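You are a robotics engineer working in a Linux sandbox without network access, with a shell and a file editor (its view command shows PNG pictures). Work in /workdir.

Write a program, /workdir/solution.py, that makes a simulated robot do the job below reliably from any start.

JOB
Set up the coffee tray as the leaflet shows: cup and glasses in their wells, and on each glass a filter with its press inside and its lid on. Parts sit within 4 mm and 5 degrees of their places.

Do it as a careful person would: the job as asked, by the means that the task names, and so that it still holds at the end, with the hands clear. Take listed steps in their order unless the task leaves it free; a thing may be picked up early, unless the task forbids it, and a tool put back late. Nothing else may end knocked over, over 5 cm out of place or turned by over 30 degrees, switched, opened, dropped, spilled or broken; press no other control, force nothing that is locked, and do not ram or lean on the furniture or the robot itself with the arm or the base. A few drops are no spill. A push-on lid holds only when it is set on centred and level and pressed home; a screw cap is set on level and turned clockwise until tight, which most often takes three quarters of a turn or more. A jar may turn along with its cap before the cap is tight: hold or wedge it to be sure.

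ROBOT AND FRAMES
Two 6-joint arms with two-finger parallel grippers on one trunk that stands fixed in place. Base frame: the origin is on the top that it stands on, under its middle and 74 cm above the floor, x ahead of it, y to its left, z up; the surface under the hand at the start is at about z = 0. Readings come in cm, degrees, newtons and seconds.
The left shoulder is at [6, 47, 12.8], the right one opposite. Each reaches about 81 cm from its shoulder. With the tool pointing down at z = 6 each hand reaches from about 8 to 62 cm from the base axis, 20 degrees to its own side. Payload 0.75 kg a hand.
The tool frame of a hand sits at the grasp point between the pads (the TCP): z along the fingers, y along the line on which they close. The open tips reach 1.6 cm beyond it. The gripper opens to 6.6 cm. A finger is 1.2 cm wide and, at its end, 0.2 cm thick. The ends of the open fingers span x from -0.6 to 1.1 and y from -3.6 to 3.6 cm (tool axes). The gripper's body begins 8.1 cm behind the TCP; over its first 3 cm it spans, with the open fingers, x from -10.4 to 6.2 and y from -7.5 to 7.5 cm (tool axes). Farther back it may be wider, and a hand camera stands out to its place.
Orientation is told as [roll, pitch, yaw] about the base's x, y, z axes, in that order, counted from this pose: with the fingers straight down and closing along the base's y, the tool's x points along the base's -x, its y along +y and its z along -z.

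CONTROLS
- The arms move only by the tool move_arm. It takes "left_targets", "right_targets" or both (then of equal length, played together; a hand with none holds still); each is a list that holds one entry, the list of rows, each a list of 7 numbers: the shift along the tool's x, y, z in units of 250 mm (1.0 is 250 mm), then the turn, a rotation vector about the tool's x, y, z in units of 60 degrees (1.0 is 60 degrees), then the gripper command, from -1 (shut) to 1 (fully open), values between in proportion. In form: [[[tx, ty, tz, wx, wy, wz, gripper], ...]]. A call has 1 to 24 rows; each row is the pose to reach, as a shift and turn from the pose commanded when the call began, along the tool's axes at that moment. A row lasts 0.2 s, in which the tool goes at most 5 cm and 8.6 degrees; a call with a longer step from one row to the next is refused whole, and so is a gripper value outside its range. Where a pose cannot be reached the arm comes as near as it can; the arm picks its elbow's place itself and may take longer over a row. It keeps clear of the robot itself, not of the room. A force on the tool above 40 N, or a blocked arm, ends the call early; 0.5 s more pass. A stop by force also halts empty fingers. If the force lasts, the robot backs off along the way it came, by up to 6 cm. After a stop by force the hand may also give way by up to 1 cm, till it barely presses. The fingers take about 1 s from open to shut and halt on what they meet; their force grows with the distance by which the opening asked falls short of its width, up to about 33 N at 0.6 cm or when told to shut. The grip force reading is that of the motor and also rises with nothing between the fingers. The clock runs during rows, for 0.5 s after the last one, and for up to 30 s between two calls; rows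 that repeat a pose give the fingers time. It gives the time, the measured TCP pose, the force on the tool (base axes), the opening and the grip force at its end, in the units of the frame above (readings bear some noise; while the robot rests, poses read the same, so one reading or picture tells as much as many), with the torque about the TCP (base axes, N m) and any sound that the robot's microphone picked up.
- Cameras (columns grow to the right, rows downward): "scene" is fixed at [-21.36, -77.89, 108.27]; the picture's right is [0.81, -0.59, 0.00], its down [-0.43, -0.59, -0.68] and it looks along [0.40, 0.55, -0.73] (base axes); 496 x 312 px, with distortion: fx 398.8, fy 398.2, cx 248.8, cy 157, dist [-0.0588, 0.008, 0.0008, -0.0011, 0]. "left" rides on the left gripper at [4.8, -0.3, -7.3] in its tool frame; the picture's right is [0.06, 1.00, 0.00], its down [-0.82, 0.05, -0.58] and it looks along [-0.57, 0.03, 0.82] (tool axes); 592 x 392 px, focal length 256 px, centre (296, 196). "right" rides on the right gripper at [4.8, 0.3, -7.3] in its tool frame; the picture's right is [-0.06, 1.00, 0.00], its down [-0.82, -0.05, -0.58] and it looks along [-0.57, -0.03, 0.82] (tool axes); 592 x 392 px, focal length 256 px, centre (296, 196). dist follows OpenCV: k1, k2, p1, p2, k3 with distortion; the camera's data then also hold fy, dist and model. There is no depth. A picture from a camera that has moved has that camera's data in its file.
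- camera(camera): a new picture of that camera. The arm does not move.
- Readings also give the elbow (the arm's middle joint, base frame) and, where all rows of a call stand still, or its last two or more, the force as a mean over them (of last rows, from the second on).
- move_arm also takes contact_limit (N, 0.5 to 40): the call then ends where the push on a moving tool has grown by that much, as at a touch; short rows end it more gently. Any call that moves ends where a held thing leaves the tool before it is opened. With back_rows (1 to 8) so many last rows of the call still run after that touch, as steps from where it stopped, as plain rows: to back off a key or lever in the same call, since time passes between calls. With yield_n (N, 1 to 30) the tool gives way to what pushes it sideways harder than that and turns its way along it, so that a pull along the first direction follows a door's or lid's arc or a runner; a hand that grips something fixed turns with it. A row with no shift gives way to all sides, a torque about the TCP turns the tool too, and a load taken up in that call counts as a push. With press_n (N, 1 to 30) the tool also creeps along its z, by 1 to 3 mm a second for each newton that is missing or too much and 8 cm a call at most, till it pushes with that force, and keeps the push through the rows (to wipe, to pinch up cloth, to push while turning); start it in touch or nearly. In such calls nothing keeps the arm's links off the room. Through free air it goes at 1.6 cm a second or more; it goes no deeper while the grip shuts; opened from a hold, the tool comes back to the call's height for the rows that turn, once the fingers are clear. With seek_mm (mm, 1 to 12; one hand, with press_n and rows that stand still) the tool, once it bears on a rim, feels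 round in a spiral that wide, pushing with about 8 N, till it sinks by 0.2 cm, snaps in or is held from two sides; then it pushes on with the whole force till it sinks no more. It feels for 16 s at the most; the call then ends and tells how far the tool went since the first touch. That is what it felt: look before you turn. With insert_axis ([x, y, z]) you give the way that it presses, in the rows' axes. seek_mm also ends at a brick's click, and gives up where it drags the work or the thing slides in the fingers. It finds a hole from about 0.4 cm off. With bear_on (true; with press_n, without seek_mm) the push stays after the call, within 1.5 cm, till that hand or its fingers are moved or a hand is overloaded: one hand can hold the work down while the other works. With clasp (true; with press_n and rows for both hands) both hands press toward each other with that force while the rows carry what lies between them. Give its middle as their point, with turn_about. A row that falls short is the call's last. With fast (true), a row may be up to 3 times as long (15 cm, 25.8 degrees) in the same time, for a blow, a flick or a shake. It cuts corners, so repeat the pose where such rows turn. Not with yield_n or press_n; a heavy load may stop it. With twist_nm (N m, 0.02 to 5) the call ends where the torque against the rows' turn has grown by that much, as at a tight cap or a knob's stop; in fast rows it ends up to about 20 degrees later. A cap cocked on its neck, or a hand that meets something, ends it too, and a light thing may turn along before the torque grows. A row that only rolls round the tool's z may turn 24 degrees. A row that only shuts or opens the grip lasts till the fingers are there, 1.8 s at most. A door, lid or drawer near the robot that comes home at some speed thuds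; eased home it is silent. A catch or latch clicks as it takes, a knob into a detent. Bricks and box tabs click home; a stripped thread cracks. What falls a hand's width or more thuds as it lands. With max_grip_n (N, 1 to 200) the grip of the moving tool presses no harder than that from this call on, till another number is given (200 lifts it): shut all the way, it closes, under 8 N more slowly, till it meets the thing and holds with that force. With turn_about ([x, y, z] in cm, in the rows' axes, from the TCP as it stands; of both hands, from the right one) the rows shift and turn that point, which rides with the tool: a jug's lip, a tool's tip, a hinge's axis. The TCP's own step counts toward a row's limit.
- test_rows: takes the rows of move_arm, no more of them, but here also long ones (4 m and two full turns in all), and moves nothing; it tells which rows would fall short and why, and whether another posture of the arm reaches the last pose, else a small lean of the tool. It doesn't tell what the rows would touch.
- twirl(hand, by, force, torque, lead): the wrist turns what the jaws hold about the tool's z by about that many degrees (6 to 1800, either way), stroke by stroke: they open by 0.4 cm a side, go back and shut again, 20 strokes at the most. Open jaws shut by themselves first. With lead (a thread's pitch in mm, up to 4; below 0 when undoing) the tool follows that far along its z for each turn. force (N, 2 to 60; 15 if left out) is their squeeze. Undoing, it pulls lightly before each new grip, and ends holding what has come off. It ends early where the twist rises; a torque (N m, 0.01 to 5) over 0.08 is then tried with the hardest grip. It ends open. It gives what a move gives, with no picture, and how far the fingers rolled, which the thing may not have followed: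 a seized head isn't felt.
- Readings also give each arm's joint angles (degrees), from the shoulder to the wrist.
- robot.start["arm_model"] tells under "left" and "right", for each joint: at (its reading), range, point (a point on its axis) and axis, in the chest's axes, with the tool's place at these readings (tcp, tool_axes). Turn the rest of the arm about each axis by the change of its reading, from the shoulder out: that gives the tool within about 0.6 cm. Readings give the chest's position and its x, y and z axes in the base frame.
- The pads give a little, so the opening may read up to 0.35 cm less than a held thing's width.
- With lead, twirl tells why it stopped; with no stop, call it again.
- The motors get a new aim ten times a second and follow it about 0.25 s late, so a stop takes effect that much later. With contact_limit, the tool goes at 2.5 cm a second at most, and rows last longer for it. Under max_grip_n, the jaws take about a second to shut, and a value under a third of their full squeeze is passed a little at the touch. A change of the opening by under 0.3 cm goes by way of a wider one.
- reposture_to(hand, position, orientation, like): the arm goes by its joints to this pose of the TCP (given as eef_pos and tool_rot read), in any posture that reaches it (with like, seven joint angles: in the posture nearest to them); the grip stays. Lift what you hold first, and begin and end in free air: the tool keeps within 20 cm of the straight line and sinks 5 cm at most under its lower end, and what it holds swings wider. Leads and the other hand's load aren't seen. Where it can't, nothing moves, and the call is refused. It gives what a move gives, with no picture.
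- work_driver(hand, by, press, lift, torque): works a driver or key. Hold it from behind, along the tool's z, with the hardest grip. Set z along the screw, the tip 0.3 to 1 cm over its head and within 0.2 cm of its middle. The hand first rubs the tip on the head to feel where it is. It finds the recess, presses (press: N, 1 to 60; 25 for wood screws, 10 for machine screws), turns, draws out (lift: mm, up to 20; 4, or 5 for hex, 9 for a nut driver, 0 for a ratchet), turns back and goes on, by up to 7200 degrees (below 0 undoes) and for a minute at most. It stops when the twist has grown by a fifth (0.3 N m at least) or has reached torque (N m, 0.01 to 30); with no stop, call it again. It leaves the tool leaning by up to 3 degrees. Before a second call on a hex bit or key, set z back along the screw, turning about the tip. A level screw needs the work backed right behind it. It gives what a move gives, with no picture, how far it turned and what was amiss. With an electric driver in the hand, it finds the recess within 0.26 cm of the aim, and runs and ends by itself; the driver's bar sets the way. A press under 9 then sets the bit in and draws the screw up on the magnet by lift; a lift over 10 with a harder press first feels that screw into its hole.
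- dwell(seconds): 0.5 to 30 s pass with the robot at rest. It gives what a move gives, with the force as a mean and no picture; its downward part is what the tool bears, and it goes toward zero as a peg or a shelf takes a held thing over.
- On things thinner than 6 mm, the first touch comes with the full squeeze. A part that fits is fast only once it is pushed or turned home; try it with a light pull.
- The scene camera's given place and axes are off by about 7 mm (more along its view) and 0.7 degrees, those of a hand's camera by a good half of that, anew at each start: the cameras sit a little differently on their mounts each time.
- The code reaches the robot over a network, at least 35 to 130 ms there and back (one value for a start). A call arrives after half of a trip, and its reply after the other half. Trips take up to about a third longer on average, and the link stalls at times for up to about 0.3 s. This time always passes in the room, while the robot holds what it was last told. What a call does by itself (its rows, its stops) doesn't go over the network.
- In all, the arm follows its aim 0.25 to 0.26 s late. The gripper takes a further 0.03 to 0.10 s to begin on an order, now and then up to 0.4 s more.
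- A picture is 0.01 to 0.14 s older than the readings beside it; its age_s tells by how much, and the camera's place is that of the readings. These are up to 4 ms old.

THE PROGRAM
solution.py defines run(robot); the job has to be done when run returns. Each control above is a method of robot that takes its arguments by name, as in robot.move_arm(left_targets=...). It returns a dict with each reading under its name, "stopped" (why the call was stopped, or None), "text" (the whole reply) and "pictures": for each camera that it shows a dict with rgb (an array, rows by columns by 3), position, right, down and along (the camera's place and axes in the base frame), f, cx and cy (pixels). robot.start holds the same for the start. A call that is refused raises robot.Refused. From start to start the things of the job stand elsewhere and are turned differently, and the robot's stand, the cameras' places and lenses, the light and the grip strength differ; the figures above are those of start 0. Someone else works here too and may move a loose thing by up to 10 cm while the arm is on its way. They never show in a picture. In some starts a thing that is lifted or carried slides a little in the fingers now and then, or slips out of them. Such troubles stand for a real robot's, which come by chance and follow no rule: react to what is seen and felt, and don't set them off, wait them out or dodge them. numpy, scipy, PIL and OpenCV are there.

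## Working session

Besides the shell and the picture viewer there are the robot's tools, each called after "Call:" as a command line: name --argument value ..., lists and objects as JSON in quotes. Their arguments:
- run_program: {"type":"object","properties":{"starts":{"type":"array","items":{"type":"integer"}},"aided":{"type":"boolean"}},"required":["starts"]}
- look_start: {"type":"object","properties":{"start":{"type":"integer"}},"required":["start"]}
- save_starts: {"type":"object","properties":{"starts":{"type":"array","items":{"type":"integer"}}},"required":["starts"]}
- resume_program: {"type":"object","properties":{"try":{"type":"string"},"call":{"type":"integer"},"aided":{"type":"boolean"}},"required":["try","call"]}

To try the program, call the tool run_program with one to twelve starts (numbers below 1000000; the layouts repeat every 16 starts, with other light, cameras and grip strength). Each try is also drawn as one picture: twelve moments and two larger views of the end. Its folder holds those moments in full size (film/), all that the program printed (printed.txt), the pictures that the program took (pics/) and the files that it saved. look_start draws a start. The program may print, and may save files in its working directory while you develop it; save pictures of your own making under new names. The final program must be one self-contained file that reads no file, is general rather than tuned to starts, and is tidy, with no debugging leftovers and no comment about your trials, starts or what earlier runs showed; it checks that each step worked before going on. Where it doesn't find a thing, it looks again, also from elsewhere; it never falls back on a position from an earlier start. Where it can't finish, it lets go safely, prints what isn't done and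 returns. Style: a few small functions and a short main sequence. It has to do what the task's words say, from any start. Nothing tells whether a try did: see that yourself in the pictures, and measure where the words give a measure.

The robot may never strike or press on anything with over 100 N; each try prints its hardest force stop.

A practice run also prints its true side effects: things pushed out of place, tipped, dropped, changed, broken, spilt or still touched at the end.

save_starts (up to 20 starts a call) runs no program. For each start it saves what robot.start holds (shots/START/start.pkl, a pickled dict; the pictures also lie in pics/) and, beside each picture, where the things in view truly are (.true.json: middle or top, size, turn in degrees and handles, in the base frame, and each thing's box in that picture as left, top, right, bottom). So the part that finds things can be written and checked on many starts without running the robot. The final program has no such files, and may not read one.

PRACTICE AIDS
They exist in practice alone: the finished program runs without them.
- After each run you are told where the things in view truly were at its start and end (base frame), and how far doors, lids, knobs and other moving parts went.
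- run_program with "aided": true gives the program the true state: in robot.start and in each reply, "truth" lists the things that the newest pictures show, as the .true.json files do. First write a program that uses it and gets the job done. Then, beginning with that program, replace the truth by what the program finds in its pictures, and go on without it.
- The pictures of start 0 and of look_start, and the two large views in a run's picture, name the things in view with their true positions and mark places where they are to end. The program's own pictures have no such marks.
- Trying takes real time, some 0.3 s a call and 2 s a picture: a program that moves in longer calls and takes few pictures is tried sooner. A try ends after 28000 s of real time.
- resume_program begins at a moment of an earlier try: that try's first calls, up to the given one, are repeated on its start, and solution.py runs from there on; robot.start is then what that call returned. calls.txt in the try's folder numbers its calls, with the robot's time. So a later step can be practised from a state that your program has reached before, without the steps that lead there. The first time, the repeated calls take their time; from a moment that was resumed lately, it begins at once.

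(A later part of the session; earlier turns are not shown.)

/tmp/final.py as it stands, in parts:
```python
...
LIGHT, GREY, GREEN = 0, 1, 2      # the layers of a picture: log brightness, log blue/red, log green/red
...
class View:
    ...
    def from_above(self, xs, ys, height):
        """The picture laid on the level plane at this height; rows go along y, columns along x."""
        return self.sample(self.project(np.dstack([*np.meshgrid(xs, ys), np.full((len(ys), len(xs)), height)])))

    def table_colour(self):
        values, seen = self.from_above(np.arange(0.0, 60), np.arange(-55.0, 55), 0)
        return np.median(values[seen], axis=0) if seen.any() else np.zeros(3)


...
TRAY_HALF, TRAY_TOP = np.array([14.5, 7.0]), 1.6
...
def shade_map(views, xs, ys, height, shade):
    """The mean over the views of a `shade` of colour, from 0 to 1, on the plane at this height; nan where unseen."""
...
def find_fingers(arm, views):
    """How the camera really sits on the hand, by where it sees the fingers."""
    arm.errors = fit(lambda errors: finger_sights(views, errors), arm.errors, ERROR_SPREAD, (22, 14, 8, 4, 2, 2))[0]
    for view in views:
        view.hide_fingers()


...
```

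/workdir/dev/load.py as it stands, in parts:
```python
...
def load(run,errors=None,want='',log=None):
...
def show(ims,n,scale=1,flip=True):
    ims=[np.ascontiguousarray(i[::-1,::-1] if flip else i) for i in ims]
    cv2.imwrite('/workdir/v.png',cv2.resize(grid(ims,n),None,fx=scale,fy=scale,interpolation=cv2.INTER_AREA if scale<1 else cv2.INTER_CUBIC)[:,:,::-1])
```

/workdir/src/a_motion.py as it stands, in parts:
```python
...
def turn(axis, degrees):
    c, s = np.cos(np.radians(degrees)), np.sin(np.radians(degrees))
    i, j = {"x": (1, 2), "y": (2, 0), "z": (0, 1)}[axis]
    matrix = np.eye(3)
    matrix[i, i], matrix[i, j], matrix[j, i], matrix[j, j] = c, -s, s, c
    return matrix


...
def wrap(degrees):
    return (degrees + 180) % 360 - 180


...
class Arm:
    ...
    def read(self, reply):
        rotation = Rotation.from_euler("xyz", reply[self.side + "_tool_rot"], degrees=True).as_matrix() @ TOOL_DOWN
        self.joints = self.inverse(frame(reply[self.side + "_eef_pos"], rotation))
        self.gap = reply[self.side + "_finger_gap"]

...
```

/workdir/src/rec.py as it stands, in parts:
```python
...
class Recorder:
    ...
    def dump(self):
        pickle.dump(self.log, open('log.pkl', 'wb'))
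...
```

Call:
run_program --starts '[16,17,18,19,20,21,22,23,24,25,26,27]' --aided true

```text
start 16: the program ran to its end; ended at 612 s after 402 calls; force stops 0; side effects: none; picture: runs/018_start16/film.png
truly, at the start (base frame, cm): coffee tray middle [30.0, 1.4, 0.8], turned -24.0 degrees; coffee glass middle [31.1, 38.3, 3.9], turned -107.0 degrees; coffee filter middle [37.2, 22.1, 2.9], turned 112.0 degrees; filter press middle [56.0, 41.7, 1.9], turned 121.0 degrees; filter lid middle [41.7, 38.9, 1.7], turned 71.0 degrees; coffee glass middle [48.7, -17.8, 3.9], turned 98.0 degrees; coffee filter middle [38.2, -19.4, 2.9], turned -72.0 degrees; filter press middle [48.5, -28.9, 1.9], turned 80.0 degrees; filter lid middle [39.3, -40.6, 1.7], turned 73.0 degrees; green tea cup middle [22.7, -16.9, 2.2], turned 147.0 degrees; leaflet middle [66.7, 7.2, 13.3], turned -83.0 degrees
truly, at the end (base frame, cm): coffee tray middle [30.0, 1.4, 0.8], turned -24.0 degrees; coffee glass middle [22.7, 5.8, 4.7], turned -155.0 degrees; coffee filter middle [22.7, 5.8, 10.8], turned 83.0 degrees; filter lid middle [22.7, 5.8, 14.7], turned 16.0 degrees; coffee glass middle [38.1, -1.2, 4.7], turned 119.0 degrees; coffee filter middle [38.1, -1.2, 10.8], turned -58.0 degrees; filter lid middle [38.1, -1.2, 14.7], turned 120.0 degrees; green tea cup middle [29.0, -1.0, 3.0], turned 133.0 degrees
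the cup is not where it was
The tray is set.

start 17: the program ran to its end; ended at 587 s after 398 calls; force stops 0; side effects: none; picture: runs/018_start17/film.png
truly, at the start (base frame, cm): coffee tray middle [30.9, -0.6, 0.8], turned -86.0 degrees; coffee glass middle [36.0, 23.1, 3.9], turned 163.0 degrees; coffee filter middle [14.4, 16.3, 2.9], turned -168.0 degrees; filter press middle [44.7, 25.1, 1.9], turned -176.0 degrees; filter lid middle [39.3, 39.1, 1.7], turned 112.0 degrees; coffee glass middle [46.7, -35.6, 3.9], turned 155.0 degrees; coffee filter middle [42.0, -24.2, 2.9], turned -92.0 degrees; filter press middle [45.6, 0.8, 1.9], turned 83.0 degrees; filter lid middle [22.2, -35.6, 1.7], turned -84.0 degrees; green tea cup middle [19.0, -23.7, 2.2], turned -166.0 degrees; leaflet middle [63.4, 5.2, 13.3], turned -95.0 degrees
truly, at the end (base frame, cm): coffee tray middle [30.9, -0.6, 0.8], turned -86.0 degrees; coffee glass middle [31.2, 7.9, 4.7], turned 140.0 degrees; coffee filter middle [31.3, 7.9, 10.8], turned -150.0 degrees; filter lid middle [31.2, 8.0, 14.7], turned 70.0 degrees; coffee glass middle [32.4, -9.1, 4.7], turned -165.0 degrees; coffee filter middle [32.3, -9.2, 10.8], turned -69.0 degrees; filter lid middle [32.3, -9.2, 14.7], turned -64.0 degrees; green tea cup middle [28.0, -0.8, 3.0], turned -162.0 degrees
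The tray is set.

start 18: the program ran to its end; ended at 620 s after 414 calls; force stops 0; side effects: none; picture: runs/018_start18/film.png
truly, at the start (base frame, cm): coffee tray middle [37.8, -6.1, 0.8], turned 162.0 degrees; coffee glass middle [46.2, 14.3, 3.9], turned 91.0 degrees; coffee filter middle [14.1, 3.9, 2.9], turned -8.0 degrees; filter press middle [37.2, 11.3, 1.9], turned -14.0 degrees; filter lid middle [42.5, 38.0, 1.7], turned 98.0 degrees; coffee glass middle [44.5, -26.3, 3.9], turned -174.0 degrees; coffee filter middle [30.3, -23.1, 2.9], turned -91.0 degrees; filter press middle [48.9, -38.5, 1.9], turned 144.0 degrees; filter lid middle [60.0, -26.4, 1.7], turned 167.0 degrees; green tea cup middle [24.4, -35.1, 2.2], turned 15.0 degrees; leaflet middle [67.8, 3.8, 13.3], turned -87.0 degrees
truly, at the end (base frame, cm): coffee tray middle [37.8, -6.1, 0.8], turned 162.0 degrees; coffee glass middle [29.4, -4.5, 4.7], turned 68.0 degrees; coffee filter middle [29.4, -4.4, 10.8], turned -32.0 degrees; filter lid middle [29.5, -4.4, 14.7], turned 44.0 degrees; coffee glass middle [45.7, -9.6, 4.7], turned -161.0 degrees; coffee filter middle [45.8, -9.6, 10.8], turned -93.0 degrees; filter lid middle [45.8, -9.6, 14.7], turned -171.0 degrees; green tea cup middle [38.7, -3.4, 3.0], turned 39.0 degrees
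the glass is not where it was
The tray is set.

start 19: the program ran to its end; ended at 683 s after 459 calls; force stops 0; side effects: none; picture: runs/018_start19/film.png
truly, at the start (base frame, cm): coffee tray middle [27.5, 7.2, 0.8], turned 9.0 degrees; coffee glass middle [37.4, 25.9, 3.9], turned -86.0 degrees; coffee filter middle [24.9, 24.7, 2.9], turned -124.0 degrees; filter press middle [52.5, 32.6, 1.9], turned 80.0 degrees; filter lid middle [11.7, 27.3, 1.7], turned -23.0 degrees; coffee glass middle [51.2, -29.2, 3.9], turned -146.0 degrees; coffee filter middle [26.7, -20.0, 2.9], turned 125.0 degrees; filter press middle [24.9, -32.4, 1.9], turned -91.0 degrees; filter lid middle [35.4, -32.6, 1.7], turned -6.0 degrees; green tea cup middle [4.8, -13.1, 2.2], turned -180.0 degrees; leaflet middle [59.7, 2.7, 13.3], turned -81.0 degrees
truly, at the end (base frame, cm): coffee tray middle [27.5, 7.2, 0.8], turned 9.0 degrees; coffee glass middle [35.7, 9.7, 4.7], turned -104.0 degrees; coffee filter middle [35.6, 9.7, 10.8], turned -126.0 degrees; filter lid middle [35.6, 9.7, 14.7], turned -6.0 degrees; coffee glass middle [19.1, 6.9, 4.7], turned -92.0 degrees; coffee filter middle [19.1, 6.9, 10.8], turned 148.0 degrees; filter lid middle [19.0, 6.9, 14.7], turned 62.0 degrees; green tea cup middle [28.0, 4.4, 3.0], turned -151.0 degrees
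the lid is not where it was
The tray is set.

start 20: the program ran to its end; ended at 1035 s after 765 calls; force stops 0; side effects: none; picture: runs/018_start20/film.png
truly, at the start (base frame, cm): coffee tray middle [42.3, -4.8, 0.8], turned -86.0 degrees; coffee glass middle [37.0, 16.9, 3.9], turned -101.0 degrees; coffee filter middle [49.9, 37.8, 2.9], turned -128.0 degrees; filter press middle [45.3, 22.6, 1.9], turned 71.0 degrees; filter lid middle [29.6, 33.1, 1.7], turned 23.0 degrees; coffee glass middle [56.6, -31.3, 3.9], turned 15.0 degrees; coffee filter middle [37.6, -34.9, 2.9], turned 45.0 degrees; filter press middle [24.2, -18.1, 1.9], turned 157.0 degrees; filter lid middle [14.1, -34.5, 1.7], turned -92.0 degrees; green tea cup middle [28.2, 5.7, 2.2], turned 84.0 degrees; leaflet middle [67.5, 4.5, 13.3], turned -90.0 degrees
truly, at the end (base frame, cm): coffee tray middle [42.3, -4.8, 0.8], turned -86.0 degrees; coffee glass middle [37.0, 16.9, 3.9], turned -101.0 degrees; coffee filter middle [49.9, 37.8, 2.9], turned -128.0 degrees; filter press middle [45.3, 22.6, 1.9], turned 71.0 degrees; filter lid middle [29.6, 33.1, 1.7], turned 23.0 degrees; coffee glass middle [56.6, -31.3, 3.9], turned 15.0 degrees; coffee filter middle [37.6, -34.9, 2.9], turned 45.0 degrees; filter press middle [24.2, -18.1, 1.9], turned 157.0 degrees; filter lid middle [14.1, -34.5, 1.7], turned -92.0 degrees; green tea cup middle [28.2, 5.7, 2.2], turned 84.0 degrees
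the tray was not found
the tray was not found
the tray was not found
the tray was not found
the tray was not found
the tray was not found
the tray was not found
the tray was not found
the tray was not found
the tray was not found
the tray was not found
the tray was not found
the tray was not found
the tray was not found
the tray was not found
Not in place: cup, glass, glass, filter, filter, press, press, lid, lid

start 21: the program ran to its end; ended at 777 s after 530 calls; force stops 0; side effects: none; picture: runs/018_start21/film.png
truly, at the start (base frame, cm): coffee tray middle [41.2, 2.0, 0.8], turned -91.0 degrees; coffee glass middle [45.3, 24.0, 3.9], turned -45.0 degrees; coffee filter middle [22.2, 21.6, 2.9], turned 100.0 degrees; filter press middle [38.0, 40.9, 1.9], turned -17.0 degrees; filter lid middle [18.7, 34.6, 1.7], turned 52.0 degrees; coffee glass middle [17.3, -29.9, 3.9], turned 119.0 degrees; coffee filter middle [16.5, -14.9, 2.9], turned 152.0 degrees; filter press middle [53.3, 14.0, 1.9], turned -13.0 degrees; filter lid middle [44.6, -24.9, 1.7], turned 57.0 degrees; green tea cup middle [18.8, -4.2, 2.2], turned -70.0 degrees; leaflet middle [68.9, 7.8, 13.3], turned -86.0 degrees
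truly, at the end (base frame, cm): coffee tray middle [41.2, 2.0, 0.8], turned -91.0 degrees; coffee glass middle [42.3, 10.3, 4.7], turned -59.0 degrees; coffee filter middle [42.3, 10.4, 10.8], turned 113.0 degrees; filter lid middle [42.2, 10.5, 14.7], turned 59.0 degrees; coffee glass middle [42.0, -6.5, 4.7], turned 111.0 degrees; coffee filter middle [42.0, -6.6, 10.8], turned 124.0 degrees; filter lid middle [42.1, -6.7, 14.7], turned 67.0 degrees; green tea cup middle [38.4, 1.9, 3.0], turned -48.0 degrees
the lid did not go into its place
the lid is no longer in its place
The tray is set.

start 22: the program ran to its end; ended at 978 s after 765 calls; force stops 0; side effects: none; picture: runs/018_start22/film.png
truly, at the start (base frame, cm): coffee tray middle [34.9, 3.0, 0.8], turned -91.0 degrees; coffee glass middle [13.1, 11.3, 3.9], turned -171.0 degrees; coffee filter middle [44.7, 26.0, 2.9], turned -94.0 degrees; filter press middle [11.6, 21.5, 1.9], turned -129.0 degrees; filter lid middle [27.0, 39.3, 1.7], turned -26.0 degrees; coffee glass middle [41.5, -38.6, 3.9], turned -123.0 degrees; coffee filter middle [34.5, -21.7, 2.9], turned -28.0 degrees; filter press middle [47.2, 1.9, 1.9], turned -2.0 degrees; filter lid middle [21.7, -30.7, 1.7], turned -97.0 degrees; green tea cup middle [20.5, -17.8, 2.2], turned 92.0 degrees; leaflet middle [61.7, -2.5, 13.3], turned -91.0 degrees
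truly, at the end (base frame, cm): coffee tray middle [34.9, 3.0, 0.8], turned -91.0 degrees; coffee glass middle [13.1, 11.3, 3.9], turned -171.0 degrees; coffee filter middle [44.7, 26.0, 2.9], turned -94.0 degrees; filter press middle [11.6, 21.5, 1.9], turned -129.0 degrees; filter lid middle [27.0, 39.3, 1.7], turned -26.0 degrees; coffee glass middle [41.5, -38.6, 3.9], turned -123.0 degrees; coffee filter middle [34.5, -21.7, 2.9], turned -28.0 degrees; filter press middle [47.2, 1.9, 1.9], turned -2.0 degrees; filter lid middle [21.7, -30.7, 1.7], turned -97.0 degrees; green tea cup middle [20.5, -17.8, 2.2], turned 92.0 degrees
the tray was not found
the tray was not found
the tray was not found
the tray was not found
the tray was not found
the tray was not found
the tray was not found
the tray was not found
the tray was not found
the tray was not found
the tray was not found
the tray was not found
the tray was not found
the tray was not found
the tray was not found
Not in place: cup, glass, glass, filter, filter, press, press, lid, lid

start 23: the program ran to its end; ended at 532 s after 369 calls; force stops 0; side effects: none; picture: runs/018_start23/film.png
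truly, at the start (base frame, cm): coffee tray middle [31.9, 3.2, 0.8], turned -86.0 degrees; coffee glass middle [34.5, 24.8, 3.9], turned 64.0 degrees; coffee filter middle [51.8, 30.6, 2.9], turned -96.0 degrees; filter press middle [31.0, 36.9, 1.9], turned -5.0 degrees; filter lid middle [23.7, 24.4, 1.7], turned 95.0 degrees; coffee glass middle [43.7, -35.3, 3.9], turned -172.0 degrees; coffee filter middle [25.6, -25.0, 2.9], turned -167.0 degrees; filter press middle [46.9, -1.2, 1.9], turned 115.0 degrees; filter lid middle [19.5, -42.3, 1.7], turned -31.0 degrees; green tea cup middle [16.9, -4.7, 2.2], turned 108.0 degrees; leaflet middle [63.1, -3.2, 13.3], turned -85.0 degrees
truly, at the end (base frame, cm): coffee tray middle [31.9, 3.2, 0.8], turned -86.0 degrees; coffee glass middle [32.3, 11.7, 4.7], turned 48.0 degrees; coffee filter middle [32.2, 11.7, 10.8], turned -130.0 degrees; filter lid middle [32.1, 11.8, 14.7], turned 94.0 degrees; coffee glass middle [33.7, -5.2, 4.7], turned -133.0 degrees; coffee filter middle [33.8, -5.2, 10.8], turned -159.0 degrees; filter lid middle [33.7, -5.3, 14.7], turned 10.0 degrees; green tea cup middle [29.2, 2.9, 3.0], turned 124.0 degrees
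The tray is set.

start 24: the program ran to its end; ended at 785 s after 548 calls; force stops 0; side effects: none; picture: runs/018_start24/film.png
truly, at the start (base frame, cm): coffee tray middle [31.2, 4.5, 0.8], turned -96.0 degrees; coffee glass middle [51.0, 31.4, 3.9], turned 21.0 degrees; coffee filter middle [15.0, 19.8, 2.9], turned -164.0 degrees; filter press middle [36.6, 28.9, 1.9], turned 104.0 degrees; filter lid middle [11.9, 34.7, 1.7], turned -82.0 degrees; coffee glass middle [6.9, -10.6, 3.9], turned -156.0 degrees; coffee filter middle [18.6, -30.7, 2.9], turned 9.0 degrees; filter press middle [37.4, -24.7, 1.9], turned 128.0 degrees; filter lid middle [45.8, -27.2, 1.7], turned -167.0 degrees; green tea cup middle [18.7, -18.6, 2.2], turned -119.0 degrees; leaflet middle [59.3, 3.8, 13.3], turned -92.0 degrees
truly, at the end (base frame, cm): coffee tray middle [31.2, 4.5, 0.8], turned -96.0 degrees; coffee glass middle [33.0, 12.8, 4.7], turned -27.0 degrees; coffee filter middle [33.1, 12.8, 10.8], turned -144.0 degrees; filter lid middle [33.0, 12.8, 14.7], turned -68.0 degrees; coffee glass middle [31.4, -4.0, 4.7], turned 176.0 degrees; coffee filter middle [31.4, -4.0, 10.8], turned 18.0 degrees; filter lid middle [31.3, -4.1, 14.7], turned -135.0 degrees; green tea cup middle [28.4, 4.8, 3.0], turned -117.0 degrees
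the tray is not where it was
the press is not where it was
The tray is set.

start 25: the program ran to its end; ended at 607 s after 413 calls; force stops 0; side effects: none; picture: runs/018_start25/film.png
truly, at the start (base frame, cm): coffee tray middle [25.5, 3.5, 0.8], turned -89.0 degrees; coffee glass middle [31.4, 48.9, 3.9], turned -56.0 degrees; coffee filter middle [5.2, 22.5, 2.9], turned 117.0 degrees; filter press middle [37.9, 17.8, 1.9], turned 72.0 degrees; filter lid middle [30.3, 25.9, 1.7], turned 102.0 degrees; coffee glass middle [38.0, -23.0, 3.9], turned -137.0 degrees; coffee filter middle [49.9, -24.7, 2.9], turned 175.0 degrees; filter press middle [29.2, -15.7, 1.9], turned -79.0 degrees; filter lid middle [28.0, -24.2, 1.7], turned -113.0 degrees; green tea cup middle [11.0, -3.1, 2.2], turned 27.0 degrees; leaflet middle [59.2, 2.5, 13.3], turned -90.0 degrees
truly, at the end (base frame, cm): coffee tray middle [25.5, 3.5, 0.8], turned -89.0 degrees; coffee glass middle [26.3, 12.0, 4.7], turned -116.0 degrees; coffee filter middle [26.3, 12.0, 10.8], turned 152.0 degrees; filter lid middle [26.2, 12.0, 14.7], turned 81.0 degrees; coffee glass middle [26.6, -5.1, 4.7], turned -110.0 degrees; coffee filter middle [26.7, -5.0, 10.8], turned -134.0 degrees; filter lid middle [26.7, -5.1, 14.7], turned -98.0 degrees; green tea cup middle [22.7, 3.4, 3.0], turned 22.0 degrees
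the press is not where it was
The tray is set.

start 26: the program ran to its end; ended at 600 s after 416 calls; force stops 0; side effects: none; picture: runs/018_start26/film.png
truly, at the start (base frame, cm): coffee tray middle [33.1, -11.2, 0.8], turned -98.0 degrees; coffee glass middle [43.4, 29.0, 3.9], turned -121.0 degrees; coffee filter middle [19.4, 32.3, 2.9], turned -55.0 degrees; filter press middle [46.4, 10.5, 1.9], turned -24.0 degrees; filter lid middle [24.5, 15.9, 1.7], turned 102.0 degrees; coffee glass middle [41.5, -44.4, 3.9], turned -108.0 degrees; coffee filter middle [42.7, -33.7, 2.9], turned 86.0 degrees; filter press middle [15.8, -34.9, 1.9], turned 77.0 degrees; filter lid middle [14.5, -18.6, 1.7], turned -76.0 degrees; green tea cup middle [11.1, -3.1, 2.2], turned 130.0 degrees; leaflet middle [64.6, -18.1, 13.3], turned -85.0 degrees
truly, at the end (base frame, cm): coffee tray middle [33.1, -11.2, 0.8], turned -98.0 degrees; coffee glass middle [35.2, -2.9, 4.7], turned -159.0 degrees; coffee filter middle [35.1, -3.0, 10.8], turned -20.0 degrees; filter lid middle [35.1, -2.9, 14.7], turned 105.0 degrees; coffee glass middle [33.0, -19.7, 4.7], turned -67.0 degrees; coffee filter middle [33.1, -19.7, 10.8], turned 112.0 degrees; filter lid middle [33.0, -19.7, 14.7], turned -93.0 degrees; green tea cup middle [30.3, -10.7, 3.0], turned 102.0 degrees
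The tray is set.

start 27: the program ran to its end; ended at 523 s after 360 calls; force stops 0; side effects: none; picture: runs/018_start27/film.png
truly, at the start (base frame, cm): coffee tray middle [32.0, -4.7, 0.8], turned -110.0 degrees; coffee glass middle [50.7, 25.2, 3.9], turned -29.0 degrees; coffee filter middle [36.8, 21.1, 2.9], turned -142.0 degrees; filter press middle [32.9, 35.3, 1.9], turned -71.0 degrees; filter lid middle [13.3, 30.9, 1.7], turned 160.0 degrees; coffee glass middle [43.5, -41.9, 3.9], turned -85.0 degrees; coffee filter middle [24.1, -27.6, 2.9], turned -97.0 degrees; filter press middle [5.0, -25.7, 1.9], turned -89.0 degrees; filter lid middle [5.1, -10.4, 1.7], turned 161.0 degrees; green tea cup middle [34.3, -32.4, 2.2], turned 177.0 degrees; leaflet middle [59.4, -8.3, 13.3], turned -92.0 degrees
truly, at the end (base frame, cm): coffee tray middle [32.0, -4.7, 0.8], turned -110.0 degrees; coffee glass middle [35.8, 3.0, 4.7], turned -59.0 degrees; coffee filter middle [35.8, 2.9, 10.8], turned -158.0 degrees; filter lid middle [35.7, 3.0, 14.7], turned 171.0 degrees; coffee glass middle [30.1, -13.1, 4.7], turned -38.0 degrees; coffee filter middle [30.1, -13.0, 10.8], turned -91.0 degrees; filter lid middle [30.0, -13.1, 14.7], turned 134.0 degrees; green tea cup middle [29.4, -3.8, 3.0], turned -149.0 degrees
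The tray is set.
```

```bash
cd /workdir; python3 dev/ev.py 018; cat dev/rl.py; ls -la runs/018_start20 | head; grep -h 'calibrated\|aligned' runs/018_*/notes.txt | cut -c1-60 | head -40
```

```text
16 9 g0.9 f0.9 p1.8 l0.9 g0.7 f0.7 p0.7 l0.7 c2.1 | 67  cup is not where it was
17 9 g1.3 f2.7 p2.7 l2.7 g1.2 f0.5 p0.5 l1.2 c1.1 | 
18 9 g0.8 f0.3 p1.6 l1.0 g1.5 f2.4 p2.4 l2.4 c0.5 | 96  glass is not where it was
19 9 g1.9 f2.3 p3.1 l2.3 g1.6 f1.6 p1.6 l0.7 c0.7 | 345  lid is not where it was
20 0  | 52  tray was not found; 103  tray was not found; 154  tray was not found; 205  tray was not found; 256  tray was not found; 307  tray was not found; 3
21 9 g0.5 f1.0 p2.8 l1.9 g1.9 f0.9 p0.5 l1.5 c1.5 | 337  lid did not go into its place; 436  lid is no longer in its place
22 0  | 52  tray was not found; 103  tray was not found; 154  tray was not found; 205  tray was not found; 256  tray was not found; 307  tray was not found; 3
23 9 g2.1 f3.1 p3.1 l2.3 g0.5 f1.2 p2.1 l2.1 c1.4 | 
24 9 g1.1 f1.1 p1.1 l0.4 g1.0 f0.5 p1.0 l1.0 c0.2 | 76  tray is not where it was; 366  press is not where it was
25 9 g1.3 f0.6 p0.5 l1.3 g0.5 f0.5 p1.5 l1.5 c0.5 | 254  press is not where it was
26 9 g1.1 f2.0 p1.1 l1.1 g0.8 f1.9 p1.7 l1.7 c1.1 | 
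27 9 g1.0 f0.7 p0.4 l0.8 g0.7 f0.7 p1.5 l1.6 c0.7 | 
exec(open('/workdir/dev/load.py').read())
KIND={'coffee glass':'glass','coffee filter':'filter','filter press':'press','filter lid':'lid','green tea cup':'cup'}
def runlog(run,want=''):
    log=pickle.load(open(run+'/log.pkl','rb'))
    st=[l[1]['state'] for l in log if l[1].get('state') is not None]
    arms,views=load(run,dict(zip(('left','right'),st[-1])) if st else None,want,log)
    return log,arms,views
def crop(v,s=1.6): return cv2.resize(v.rgb[0:250,140:452],None,fx=s,fy=s,interpolation=cv2.INTER_CUBIC)
total 240112
drwxr-xr-x  4 agent agent      4096 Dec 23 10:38 .
drwxr-xr-x 71 agent agent      4096 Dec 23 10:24 ..
-rw-r--r--  1 agent agent     15217 Jan  1  1970 calls.txt
drwxr-xr-x  2 agent agent      4096 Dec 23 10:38 film
-rw-r--r--  1 agent agent   1368931 Jan  1  1970 film.png
-rw-r--r--  1 agent agent 244354759 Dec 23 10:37 log.pkl
-rw-r--r--  1 agent agent      2351 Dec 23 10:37 notes.txt
drwxr-xr-x  2 agent agent     28672 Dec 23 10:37 pics
-rw-r--r--  1 agent agent       417 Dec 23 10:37 printed.txt
34 calibrated left 0.94 [ 30.8    1.44 335.39] [-0.09  0.12 
65 calibrated right 0.93 [ 30.95   0.16 334.  ] [ 0.03  0.24
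65 aligned [-0.94  1.1 ] [ 0.   -0.41  0.65]
34 calibrated left 0.94 [ 30.67  -0.49 273.99] [ 0.01 -0.29 
65 calibrated right 0.9 [ 31.28  -1.01 273.4 ] [-0.1  -0.1  
65 aligned [-0.05  0.79] [ 0.   -0.16  0.25]
34 calibrated left 0.84 [ 38.12  -5.53 162.5 ] [ 0.15 -0.02 
65 calibrated right 0.88 [ 36.11  -5.17 162.81] [-0.02 -0.14
65 aligned [-0.98 -1.5 ] [-0.02  0.1  -0.21]
34 calibrated left 0.95 [28.41  7.83 10.14] [-0.01  0.04 -0.
65 calibrated right 0.88 [28.3   6.82  8.69] [ 0.02  0.27  0
65 aligned [-1.14  0.72] [-0.   -0.3   0.41]
34 calibrated left 0.84 [ 41.4   -5.97 272.07] [ 0.02 -0.   
85 calibrated left 0.82 [ 41.45  -6.   272.09] [ 0.02  0.02 
136 calibrated left 0.86 [ 41.51  -6.   272.08] [ 0.04  0.05
187 calibrated left 0.83 [ 41.5   -6.01 271.92] [ 0.03  0.06
238 calibrated left 0.83 [ 41.46  -5.93 272.19] [ 0.03 -0.02
289 calibrated left 0.82 [ 41.45  -5.96 272.03] [ 0.04 -0.02
340 calibrated left 0.84 [ 41.51  -6.   272.02] [ 0.03  0.07
391 calibrated left 0.82 [ 41.45  -5.95 272.14] [ 0.03 -0.03
442 calibrated left 0.82 [ 41.5   -6.03 272.11] [ 0.04  0.1 
493 calibrated left 0.83 [ 41.51  -6.01 272.06] [ 0.03  0.09
544 calibrated left 0.84 [ 41.46  -5.99 272.18] [ 0.03 -0.  
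595 calibrated left 0.84 [ 41.58  -6.01 272.14] [ 0.05  0.18
646 calibrated left 0.83 [ 41.49  -6.02 271.93] [ 0.02  0.04
697 calibrated left 0.82 [ 41.4   -5.92 272.08] [ 0.03 -0.07
748 calibrated left 0.82 [ 41.51  -6.01 271.9 ] [ 0.04  0.09
34 calibrated left 0.95 [ 39.95   0.85 267.54] [-0.1  -0.29 
65 calibrated right 0.96 [ 41.02   2.01 268.75] [-0.05  0.21
65 aligned [ 1.48 -0.14] [ 0.01  0.18 -0.42]
34 calibrated left 0.91 [ 35.18   3.67 269.48] [ 0.01  0.11 
85 calibrated left 0.88 [ 35.12   3.65 269.53] [ 0.01  0.12 
136 calibrated left 0.9 [ 35.16   3.71 269.45] [ 0.01  0.04 
187 calibrated left 0.9 [ 35.18   3.65 269.51] [ 0.01  0.15 
238 calibrated left 0.9 [ 35.16   3.69 269.48] [ 0.01  0.06 
289 calibrated left 0.9 [ 35.13   3.64 269.5 ] [ 0.01  0.11 
340 calibrated left 0.9 [ 35.16   3.63 269.45] [ 0.01  0.18 
391 calibrated left 0.89 [ 35.1   3.7 269.5] [ 0.02 -0.01  0
442 calibrated left 0.91 [ 35.16   3.68 269.48] [ 0.01  0.03
493 calibrated left 0.9 [ 35.2    3.59 269.45] [ 0.01  0.27 
```

```bash
cd /workdir; cat > /tmp/v.py <<'E'
exec(open('/workdir/dev/load.py').read())
ims=[]
for s in (20,22):
    log=pickle.load(open('runs/018_start%d/log.pkl'%s,'rb'))[:120]
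    arms,views=load(None,None,'',log); del log
    ims+=[views[i].rgb for i in (3,4,5)]
    print(s,[np.round(v.table_colour(),2) for v in views[:9]])
show(ims,3,0.75)
E
python3 /tmp/v.py
```

```text
20 [array([ 5.14, -0.42, -0.12], dtype=float32), array([ 5.01, -0.43, -0.12], dtype=float32), array([ 4.81, -0.47, -0.13], dtype=float32), array([ 4.87, -0.48, -0.13], dtype=float32), array([ 4.5 , -0.48, -0.14], dtype=float32), array([ 4.5 , -0.48, -0.14], dtype=float32), array([ 4.85, -0.45, -0.13], dtype=float32), array([ 5.03, -0.45, -0.12], dtype=float32), array([ 5.12, -0.4 , -0.11], dtype=float32)]
22 [array([ 5.22, -0.45, -0.16], dtype=float32), array([ 5.16, -0.46, -0.17], dtype=float32), array([ 5.  , -0.51, -0.19], dtype=float32), array([ 5.02, -0.54, -0.19], dtype=float32), array([ 4.73, -0.57, -0.22], dtype=float32), array([ 4.77, -0.56, -0.21], dtype=float32), array([ 4.87, -0.46, -0.18], dtype=float32), array([ 5.25, -0.47, -0.16], dtype=float32), array([ 5.31, -0.42, -0.13], dtype=float32)]
```

View /workdir/v.png

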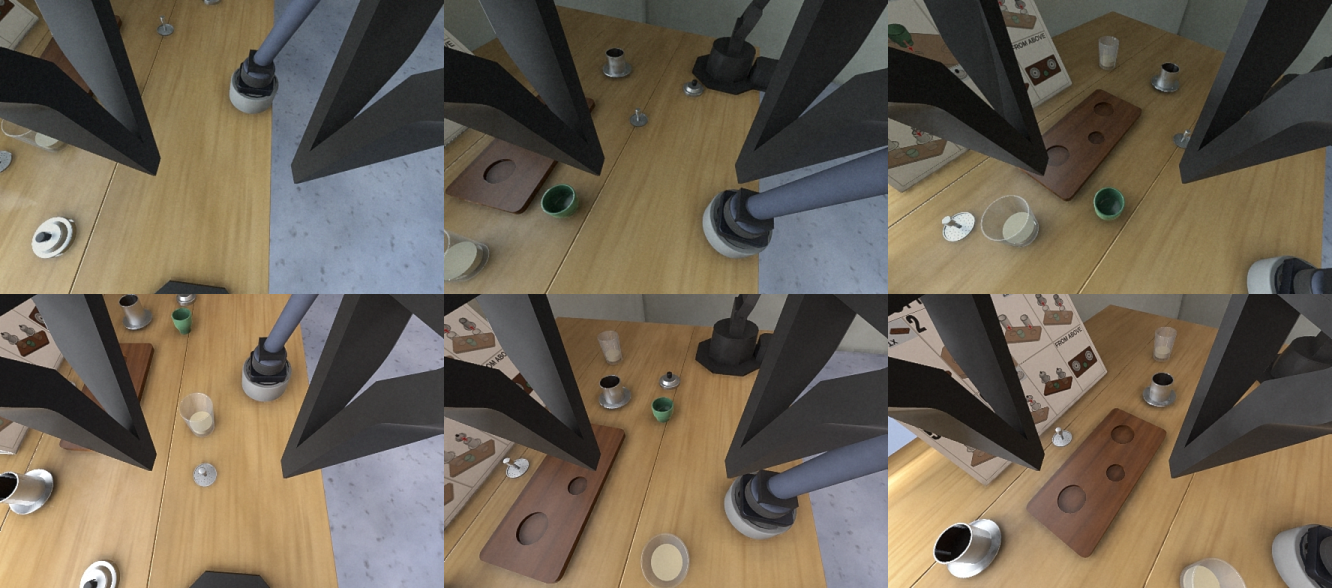

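```bash
cd /workdir; cat > /tmp/v.py <<'E'
exec(open('/workdir/dev/load.py').read())
ims=[]
for s in (20,22):
    log=pickle.load(open('runs/018_start%d/log.pkl'%s,'rb'))[:53]
    arms,views=load(None,None,'',log); del log
    V=[v for v in views if v.arm.side=='right']; find_fingers(arms['right'],V)
    xs, ys = np.arange(0, 80, 0.5), np.arange(-50, 50, 0.5)
    m=np.nan_to_num(shade_map(V,xs,ys,1.6,lambda colour: -colour[..., GREEN] / 0.12 * (colour[..., LIGHT] < -0.15)))
    ims+=[V[i].rgb for i in (4,5)]+[cv2.resize(np.dstack([m*255]*3).astype(np.uint8).transpose(1,0,2),(592,392))]
    t=[t for v in V for t in v.truth if t['name']=='coffee tray'][0]
    for W in (V,[v for v in views if v.arm.side=='left']):
      for v in W[3:9]:
        val,seen=v.from_above(t['centre'][0]+np.arange(-4,4,.5),t['centre'][1]+np.arange(-10,10,.5),1.6)
        if seen.sum()>50: print(s,v.arm.side,v.table_colour(),np.median(val[seen],axis=0)-v.table_colour())
show(ims,3,0.75)
E
python3 /tmp/v.py
```

```text
20 right [ 5.31 -0.37 -0.13] [-0.43  0.25  0.02]
20 right [ 5.19 -0.38 -0.13] [-0.27  0.25  0.02]
20 right [ 5.01 -0.42 -0.15] [-0.44 -0.02 -0.12]
20 right [ 4.8  -0.49 -0.17] [-0.37 -0.06 -0.14]
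20 left [ 4.5  -0.48 -0.14] [ 0.07  0.34  0.04]
20 left [ 4.5  -0.48 -0.14] [-0.45 -0.04 -0.13]
20 left [ 4.85 -0.45 -0.13] [-0.72 -0.19 -0.18]
20 left [ 5.03 -0.45 -0.12] [-1.   -0.29 -0.21]
22 right [ 5.17 -0.47 -0.19] [-0.08  0.26  0.03]
22 right [ 5.25 -0.36 -0.17] [-0.34  0.12 -0.01]
22 right [ 5.23 -0.36 -0.17] [-0.35  0.05 -0.06]
22 right [ 4.86 -0.49 -0.2 ] [-0.42 -0.1  -0.16]
22 right [ 4.67 -0.57 -0.24] [-0.2   0.01 -0.1 ]
22 left [ 4.73 -0.57 -0.22] [-0.08  0.25 -0.  ]
22 left [ 4.77 -0.56 -0.21] [-0.35 -0.04 -0.13]
22 left [ 4.87 -0.46 -0.18] [-0.67 -0.3  -0.22]
22 left [ 5.25 -0.47 -0.16] [-0.95 -0.35 -0.25]
```

View /workdir/v.png

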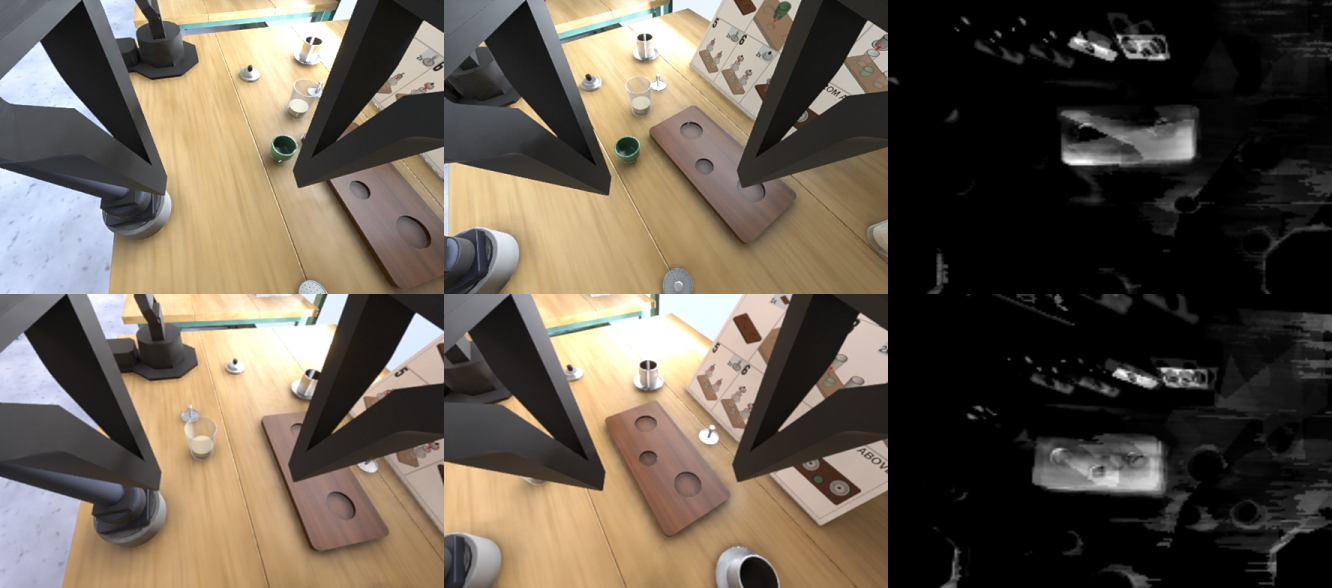

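```bash
cd /workdir; mkdir -p dev/surveys; cat > dev/mk3.py <<'E'
# keep the survey part of each run
import sys,glob,pickle,os
for r in sorted(glob.glob('/workdir/runs/%s_*'%sys.argv[1])):
    s=int(r.split('start')[1]); f='/workdir/dev/surveys/%d.pkl'%s
    if os.path.exists(f): continue
    log=pickle.load(open(r+'/log.pkl','rb')); n=next((i for i,l in enumerate(log) if i and l[1].get('tag')!='survey'),52)
    st=[l[1]['state'] for l in log if l[1].get('state') is not None]
    pickle.dump((([log[0]]+[(a,kw,o if a=='camera' else {k:v for k,v in o.items() if k!='pictures'}) for a,kw,o in log[1:n]]),st[0] if st else None),open(f,'wb')); del log
E
for r in 018 015 017 013 012; do python3 dev/mk3.py $r; done; ls dev/surveys | wc -l; df -h /workdir | tail -1
cat > dev/t42.py <<'E'
exec(open('/workdir/dev/load.py').read())
note=lambda *a:None
def best(views,shade):
    xs, ys = np.arange(0, 80, 0.5), np.arange(-50, 50, 0.5)
    mean = np.nan_to_num(shade_map(views, xs, ys, 1.6, shade) - 0.35)
    offsets = np.dstack(np.meshgrid(*2 * [np.arange(-28, 28.1, 0.5)])); out=[]
    ahead=np.outer(np.abs(ys) < 32, xs < 70)
    for yaw in range(0,180,6):
        beyond = (np.abs(offsets @ turn("z", yaw)[:2, :2]) - TRAY_HALF).max(axis=2); w=(beyond < 0) - 0.7 * ((beyond > 0) & (beyond < 2.5))
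        out.append(cv2.filter2D(mean, -1, w / w[w > 0].sum(), borderType=cv2.BORDER_REPLICATE)*ahead)
    S=np.max(out,axis=0); j,i=np.unravel_index(S.argmax(),S.shape); far=np.hypot(*np.meshgrid(xs-xs[i],ys-ys[j]))>18
    return S.max(),S[far].max(),np.array([xs[i],ys[j],6*np.argmax([o[j,i] for o in out])])
SH=[lambda c: -c[..., GREEN] / 0.12 * (c[..., LIGHT] < -0.15),
    lambda c: (0.35*c[...,GREY]-c[..., GREEN]) / 0.08 * (c[..., LIGHT] < -0.1),
    lambda c: (0.3*np.clip(c[...,GREY],0,.3)-c[..., GREEN]) / 0.09 * (c[..., LIGHT] < -0.05)]
for f in sorted(glob.glob('dev/surveys/*.pkl'),key=lambda f:int(f.split('/')[-1][:-4])):
    log,st=pickle.load(open(f,'rb')); arms,views=load(None,None,'',log); s=f.split('/')[-1][:-4]+': '
    t=[t for v in views for t in (v.truth or []) if t['name']=='coffee tray'][0]
    for side in arms:
        V=[v for v in views if v.arm.side==side][:9]; find_fingers(arms[side],V)
        for sh in SH:
            a,b,p=best(V,sh); s+='%.2f/%.2f(%.0f,%.0f) '%(a,b,np.hypot(*(p-t['centre'])[:2]),abs(wrap(2*(p[2]-t['yaw']))/2))
        s+='| '
    print(s)
E
python3 dev/t42.py
```

```text
28
/dev/vda        252G   16G   67G  19% /
0: 0.70/0.07(3,0) 0.69/0.07(3,0) 0.69/0.07(3,0) | 0.58/0.06(3,0) 0.61/0.08(3,0) 0.60/0.09(3,0) | 
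1: 0.73/0.10(0,2) 0.73/0.10(0,2) 0.70/0.10(0,2) | 0.65/0.07(0,4) 0.66/0.08(0,4) 0.63/0.12(1,4) | 
2: 0.70/0.14(2,0) 0.71/0.16(2,0) 0.68/0.16(2,0) | 0.49/0.08(3,0) 0.61/0.13(3,0) 0.57/0.11(3,0) | 
3: 0.66/0.08(1,3) 0.68/0.11(1,3) 0.68/0.11(1,3) | 0.67/0.10(1,3) 0.70/0.12(1,3) 0.68/0.11(1,3) | 
4: 0.62/0.10(2,4) 0.62/0.09(2,4) 0.62/0.10(2,4) | 0.64/0.10(1,4) 0.69/0.11(1,2) 0.67/0.11(1,2) | 
5: 0.69/0.12(2,1) 0.68/0.11(2,1) 0.68/0.13(2,1) | 0.69/0.10(1,1) 0.74/0.10(1,1) 0.71/0.12(1,1) | 
6: 0.70/0.09(2,1) 0.70/0.11(2,1) 0.68/0.11(2,1) | 0.66/0.08(2,1) 0.68/0.10(2,1) 0.66/0.10(2,1) | 
7: 0.69/0.09(2,2) 0.69/0.10(2,2) 0.67/0.11(2,2) | 0.70/0.11(1,2) 0.72/0.12(1,2) 0.68/0.12(1,2) | 
8: 0.69/0.12(1,0) 0.68/0.12(1,0) 0.67/0.14(1,0) | 0.63/0.05(5,0) 0.64/0.05(4,0) 0.63/0.08(5,0) | 
9: 0.54/0.07(2,5) 0.59/0.09(2,5) 0.62/0.09(2,1) | 0.64/0.08(2,1) 0.71/0.10(2,1) 0.69/0.12(2,1) | 
10: 0.70/0.09(1,1) 0.71/0.10(1,1) 0.68/0.11(1,1) | 0.42/0.01(2,1) 0.63/0.06(1,1) 0.58/0.08(2,1) | 
11: 0.66/0.14(2,2) 0.67/0.15(2,2) 0.64/0.16(2,2) | 0.68/0.13(2,2) 0.71/0.15(2,2) 0.67/0.15(2,2) | 
12: 0.72/0.11(1,0) 0.73/0.11(1,0) 0.70/0.12(1,0) | 0.71/0.10(2,0) 0.73/0.09(2,0) 0.70/0.12(2,0) | 
13: 0.60/0.04(4,3) 0.63/0.05(4,3) 0.63/0.06(4,3) | 0.31/-0.00(4,3) 0.66/0.06(4,3) 0.62/0.06(4,3) | 
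14: 0.56/0.05(2,3) 0.59/0.07(2,3) 0.59/0.06(2,3) | 0.61/0.07(3,3) 0.67/0.11(2,3) 0.67/0.10(2,3) | 
15: 0.65/0.14(4,1) 0.66/0.15(4,1) 0.65/0.14(4,1) | 0.52/0.07(0,1) 0.72/0.13(1,1) 0.67/0.13(1,1) | 
16: 0.70/0.08(3,0) 0.69/0.08(3,0) 0.68/0.08(3,0) | 0.59/0.06(3,0) 0.61/0.09(3,0) 0.60/0.09(3,0) | 
17: 0.71/0.09(0,2) 0.74/0.10(0,2) 0.71/0.10(0,2) | 0.46/0.03(1,4) 0.66/0.07(0,4) 0.61/0.08(0,4) | 
18: 0.70/0.13(2,0) 0.71/0.16(2,0) 0.67/0.17(2,0) | 0.53/0.09(3,0) 0.59/0.14(3,0) 0.55/0.15(3,0) | 
19: 0.67/0.08(1,3) 0.68/0.09(1,3) 0.68/0.10(1,3) | 0.66/0.08(2,3) 0.70/0.11(1,3) 0.68/0.10(1,3) | 
20: 0.53/0.09(2,4) 0.58/0.08(2,4) 0.58/0.11(2,4) | 0.13/-0.00(2,10) 0.54/0.07(1,4) 0.46/0.06(1,4) | 
21: 0.68/0.11(2,1) 0.68/0.12(2,1) 0.67/0.12(2,1) | 0.71/0.10(1,1) 0.73/0.11(1,1) 0.71/0.10(1,1) | 
22: 0.56/0.10(2,1) 0.64/0.13(2,1) 0.63/0.11(2,1) | 0.22/-0.00(3,1) 0.49/0.06(2,1) 0.43/0.06(2,1) | 
23: 0.68/0.11(2,2) 0.69/0.09(2,2) 0.68/0.12(2,2) | 0.71/0.12(1,2) 0.74/0.12(1,2) 0.70/0.16(1,2) | 
24: 0.70/0.11(1,0) 0.69/0.11(1,0) 0.69/0.12(1,0) | 0.60/0.04(5,0) 0.63/0.04(5,0) 0.62/0.05(5,0) | 
25: 0.66/0.10(2,5) 0.66/0.09(2,1) 0.66/0.13(2,1) | 0.69/0.11(2,1) 0.71/0.10(2,1) 0.68/0.13(2,1) | 
26: 0.68/0.08(2,4) 0.69/0.08(2,4) 0.67/0.12(1,2) | 0.58/0.04(2,2) 0.66/0.07(1,2) 0.64/0.12(1,2) | 
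27: 0.59/0.09(2,2) 0.64/0.12(2,2) 0.61/0.13(2,2) | 0.36/0.06(2,2) 0.63/0.13(2,2) 0.56/0.14(2,2) | 
```

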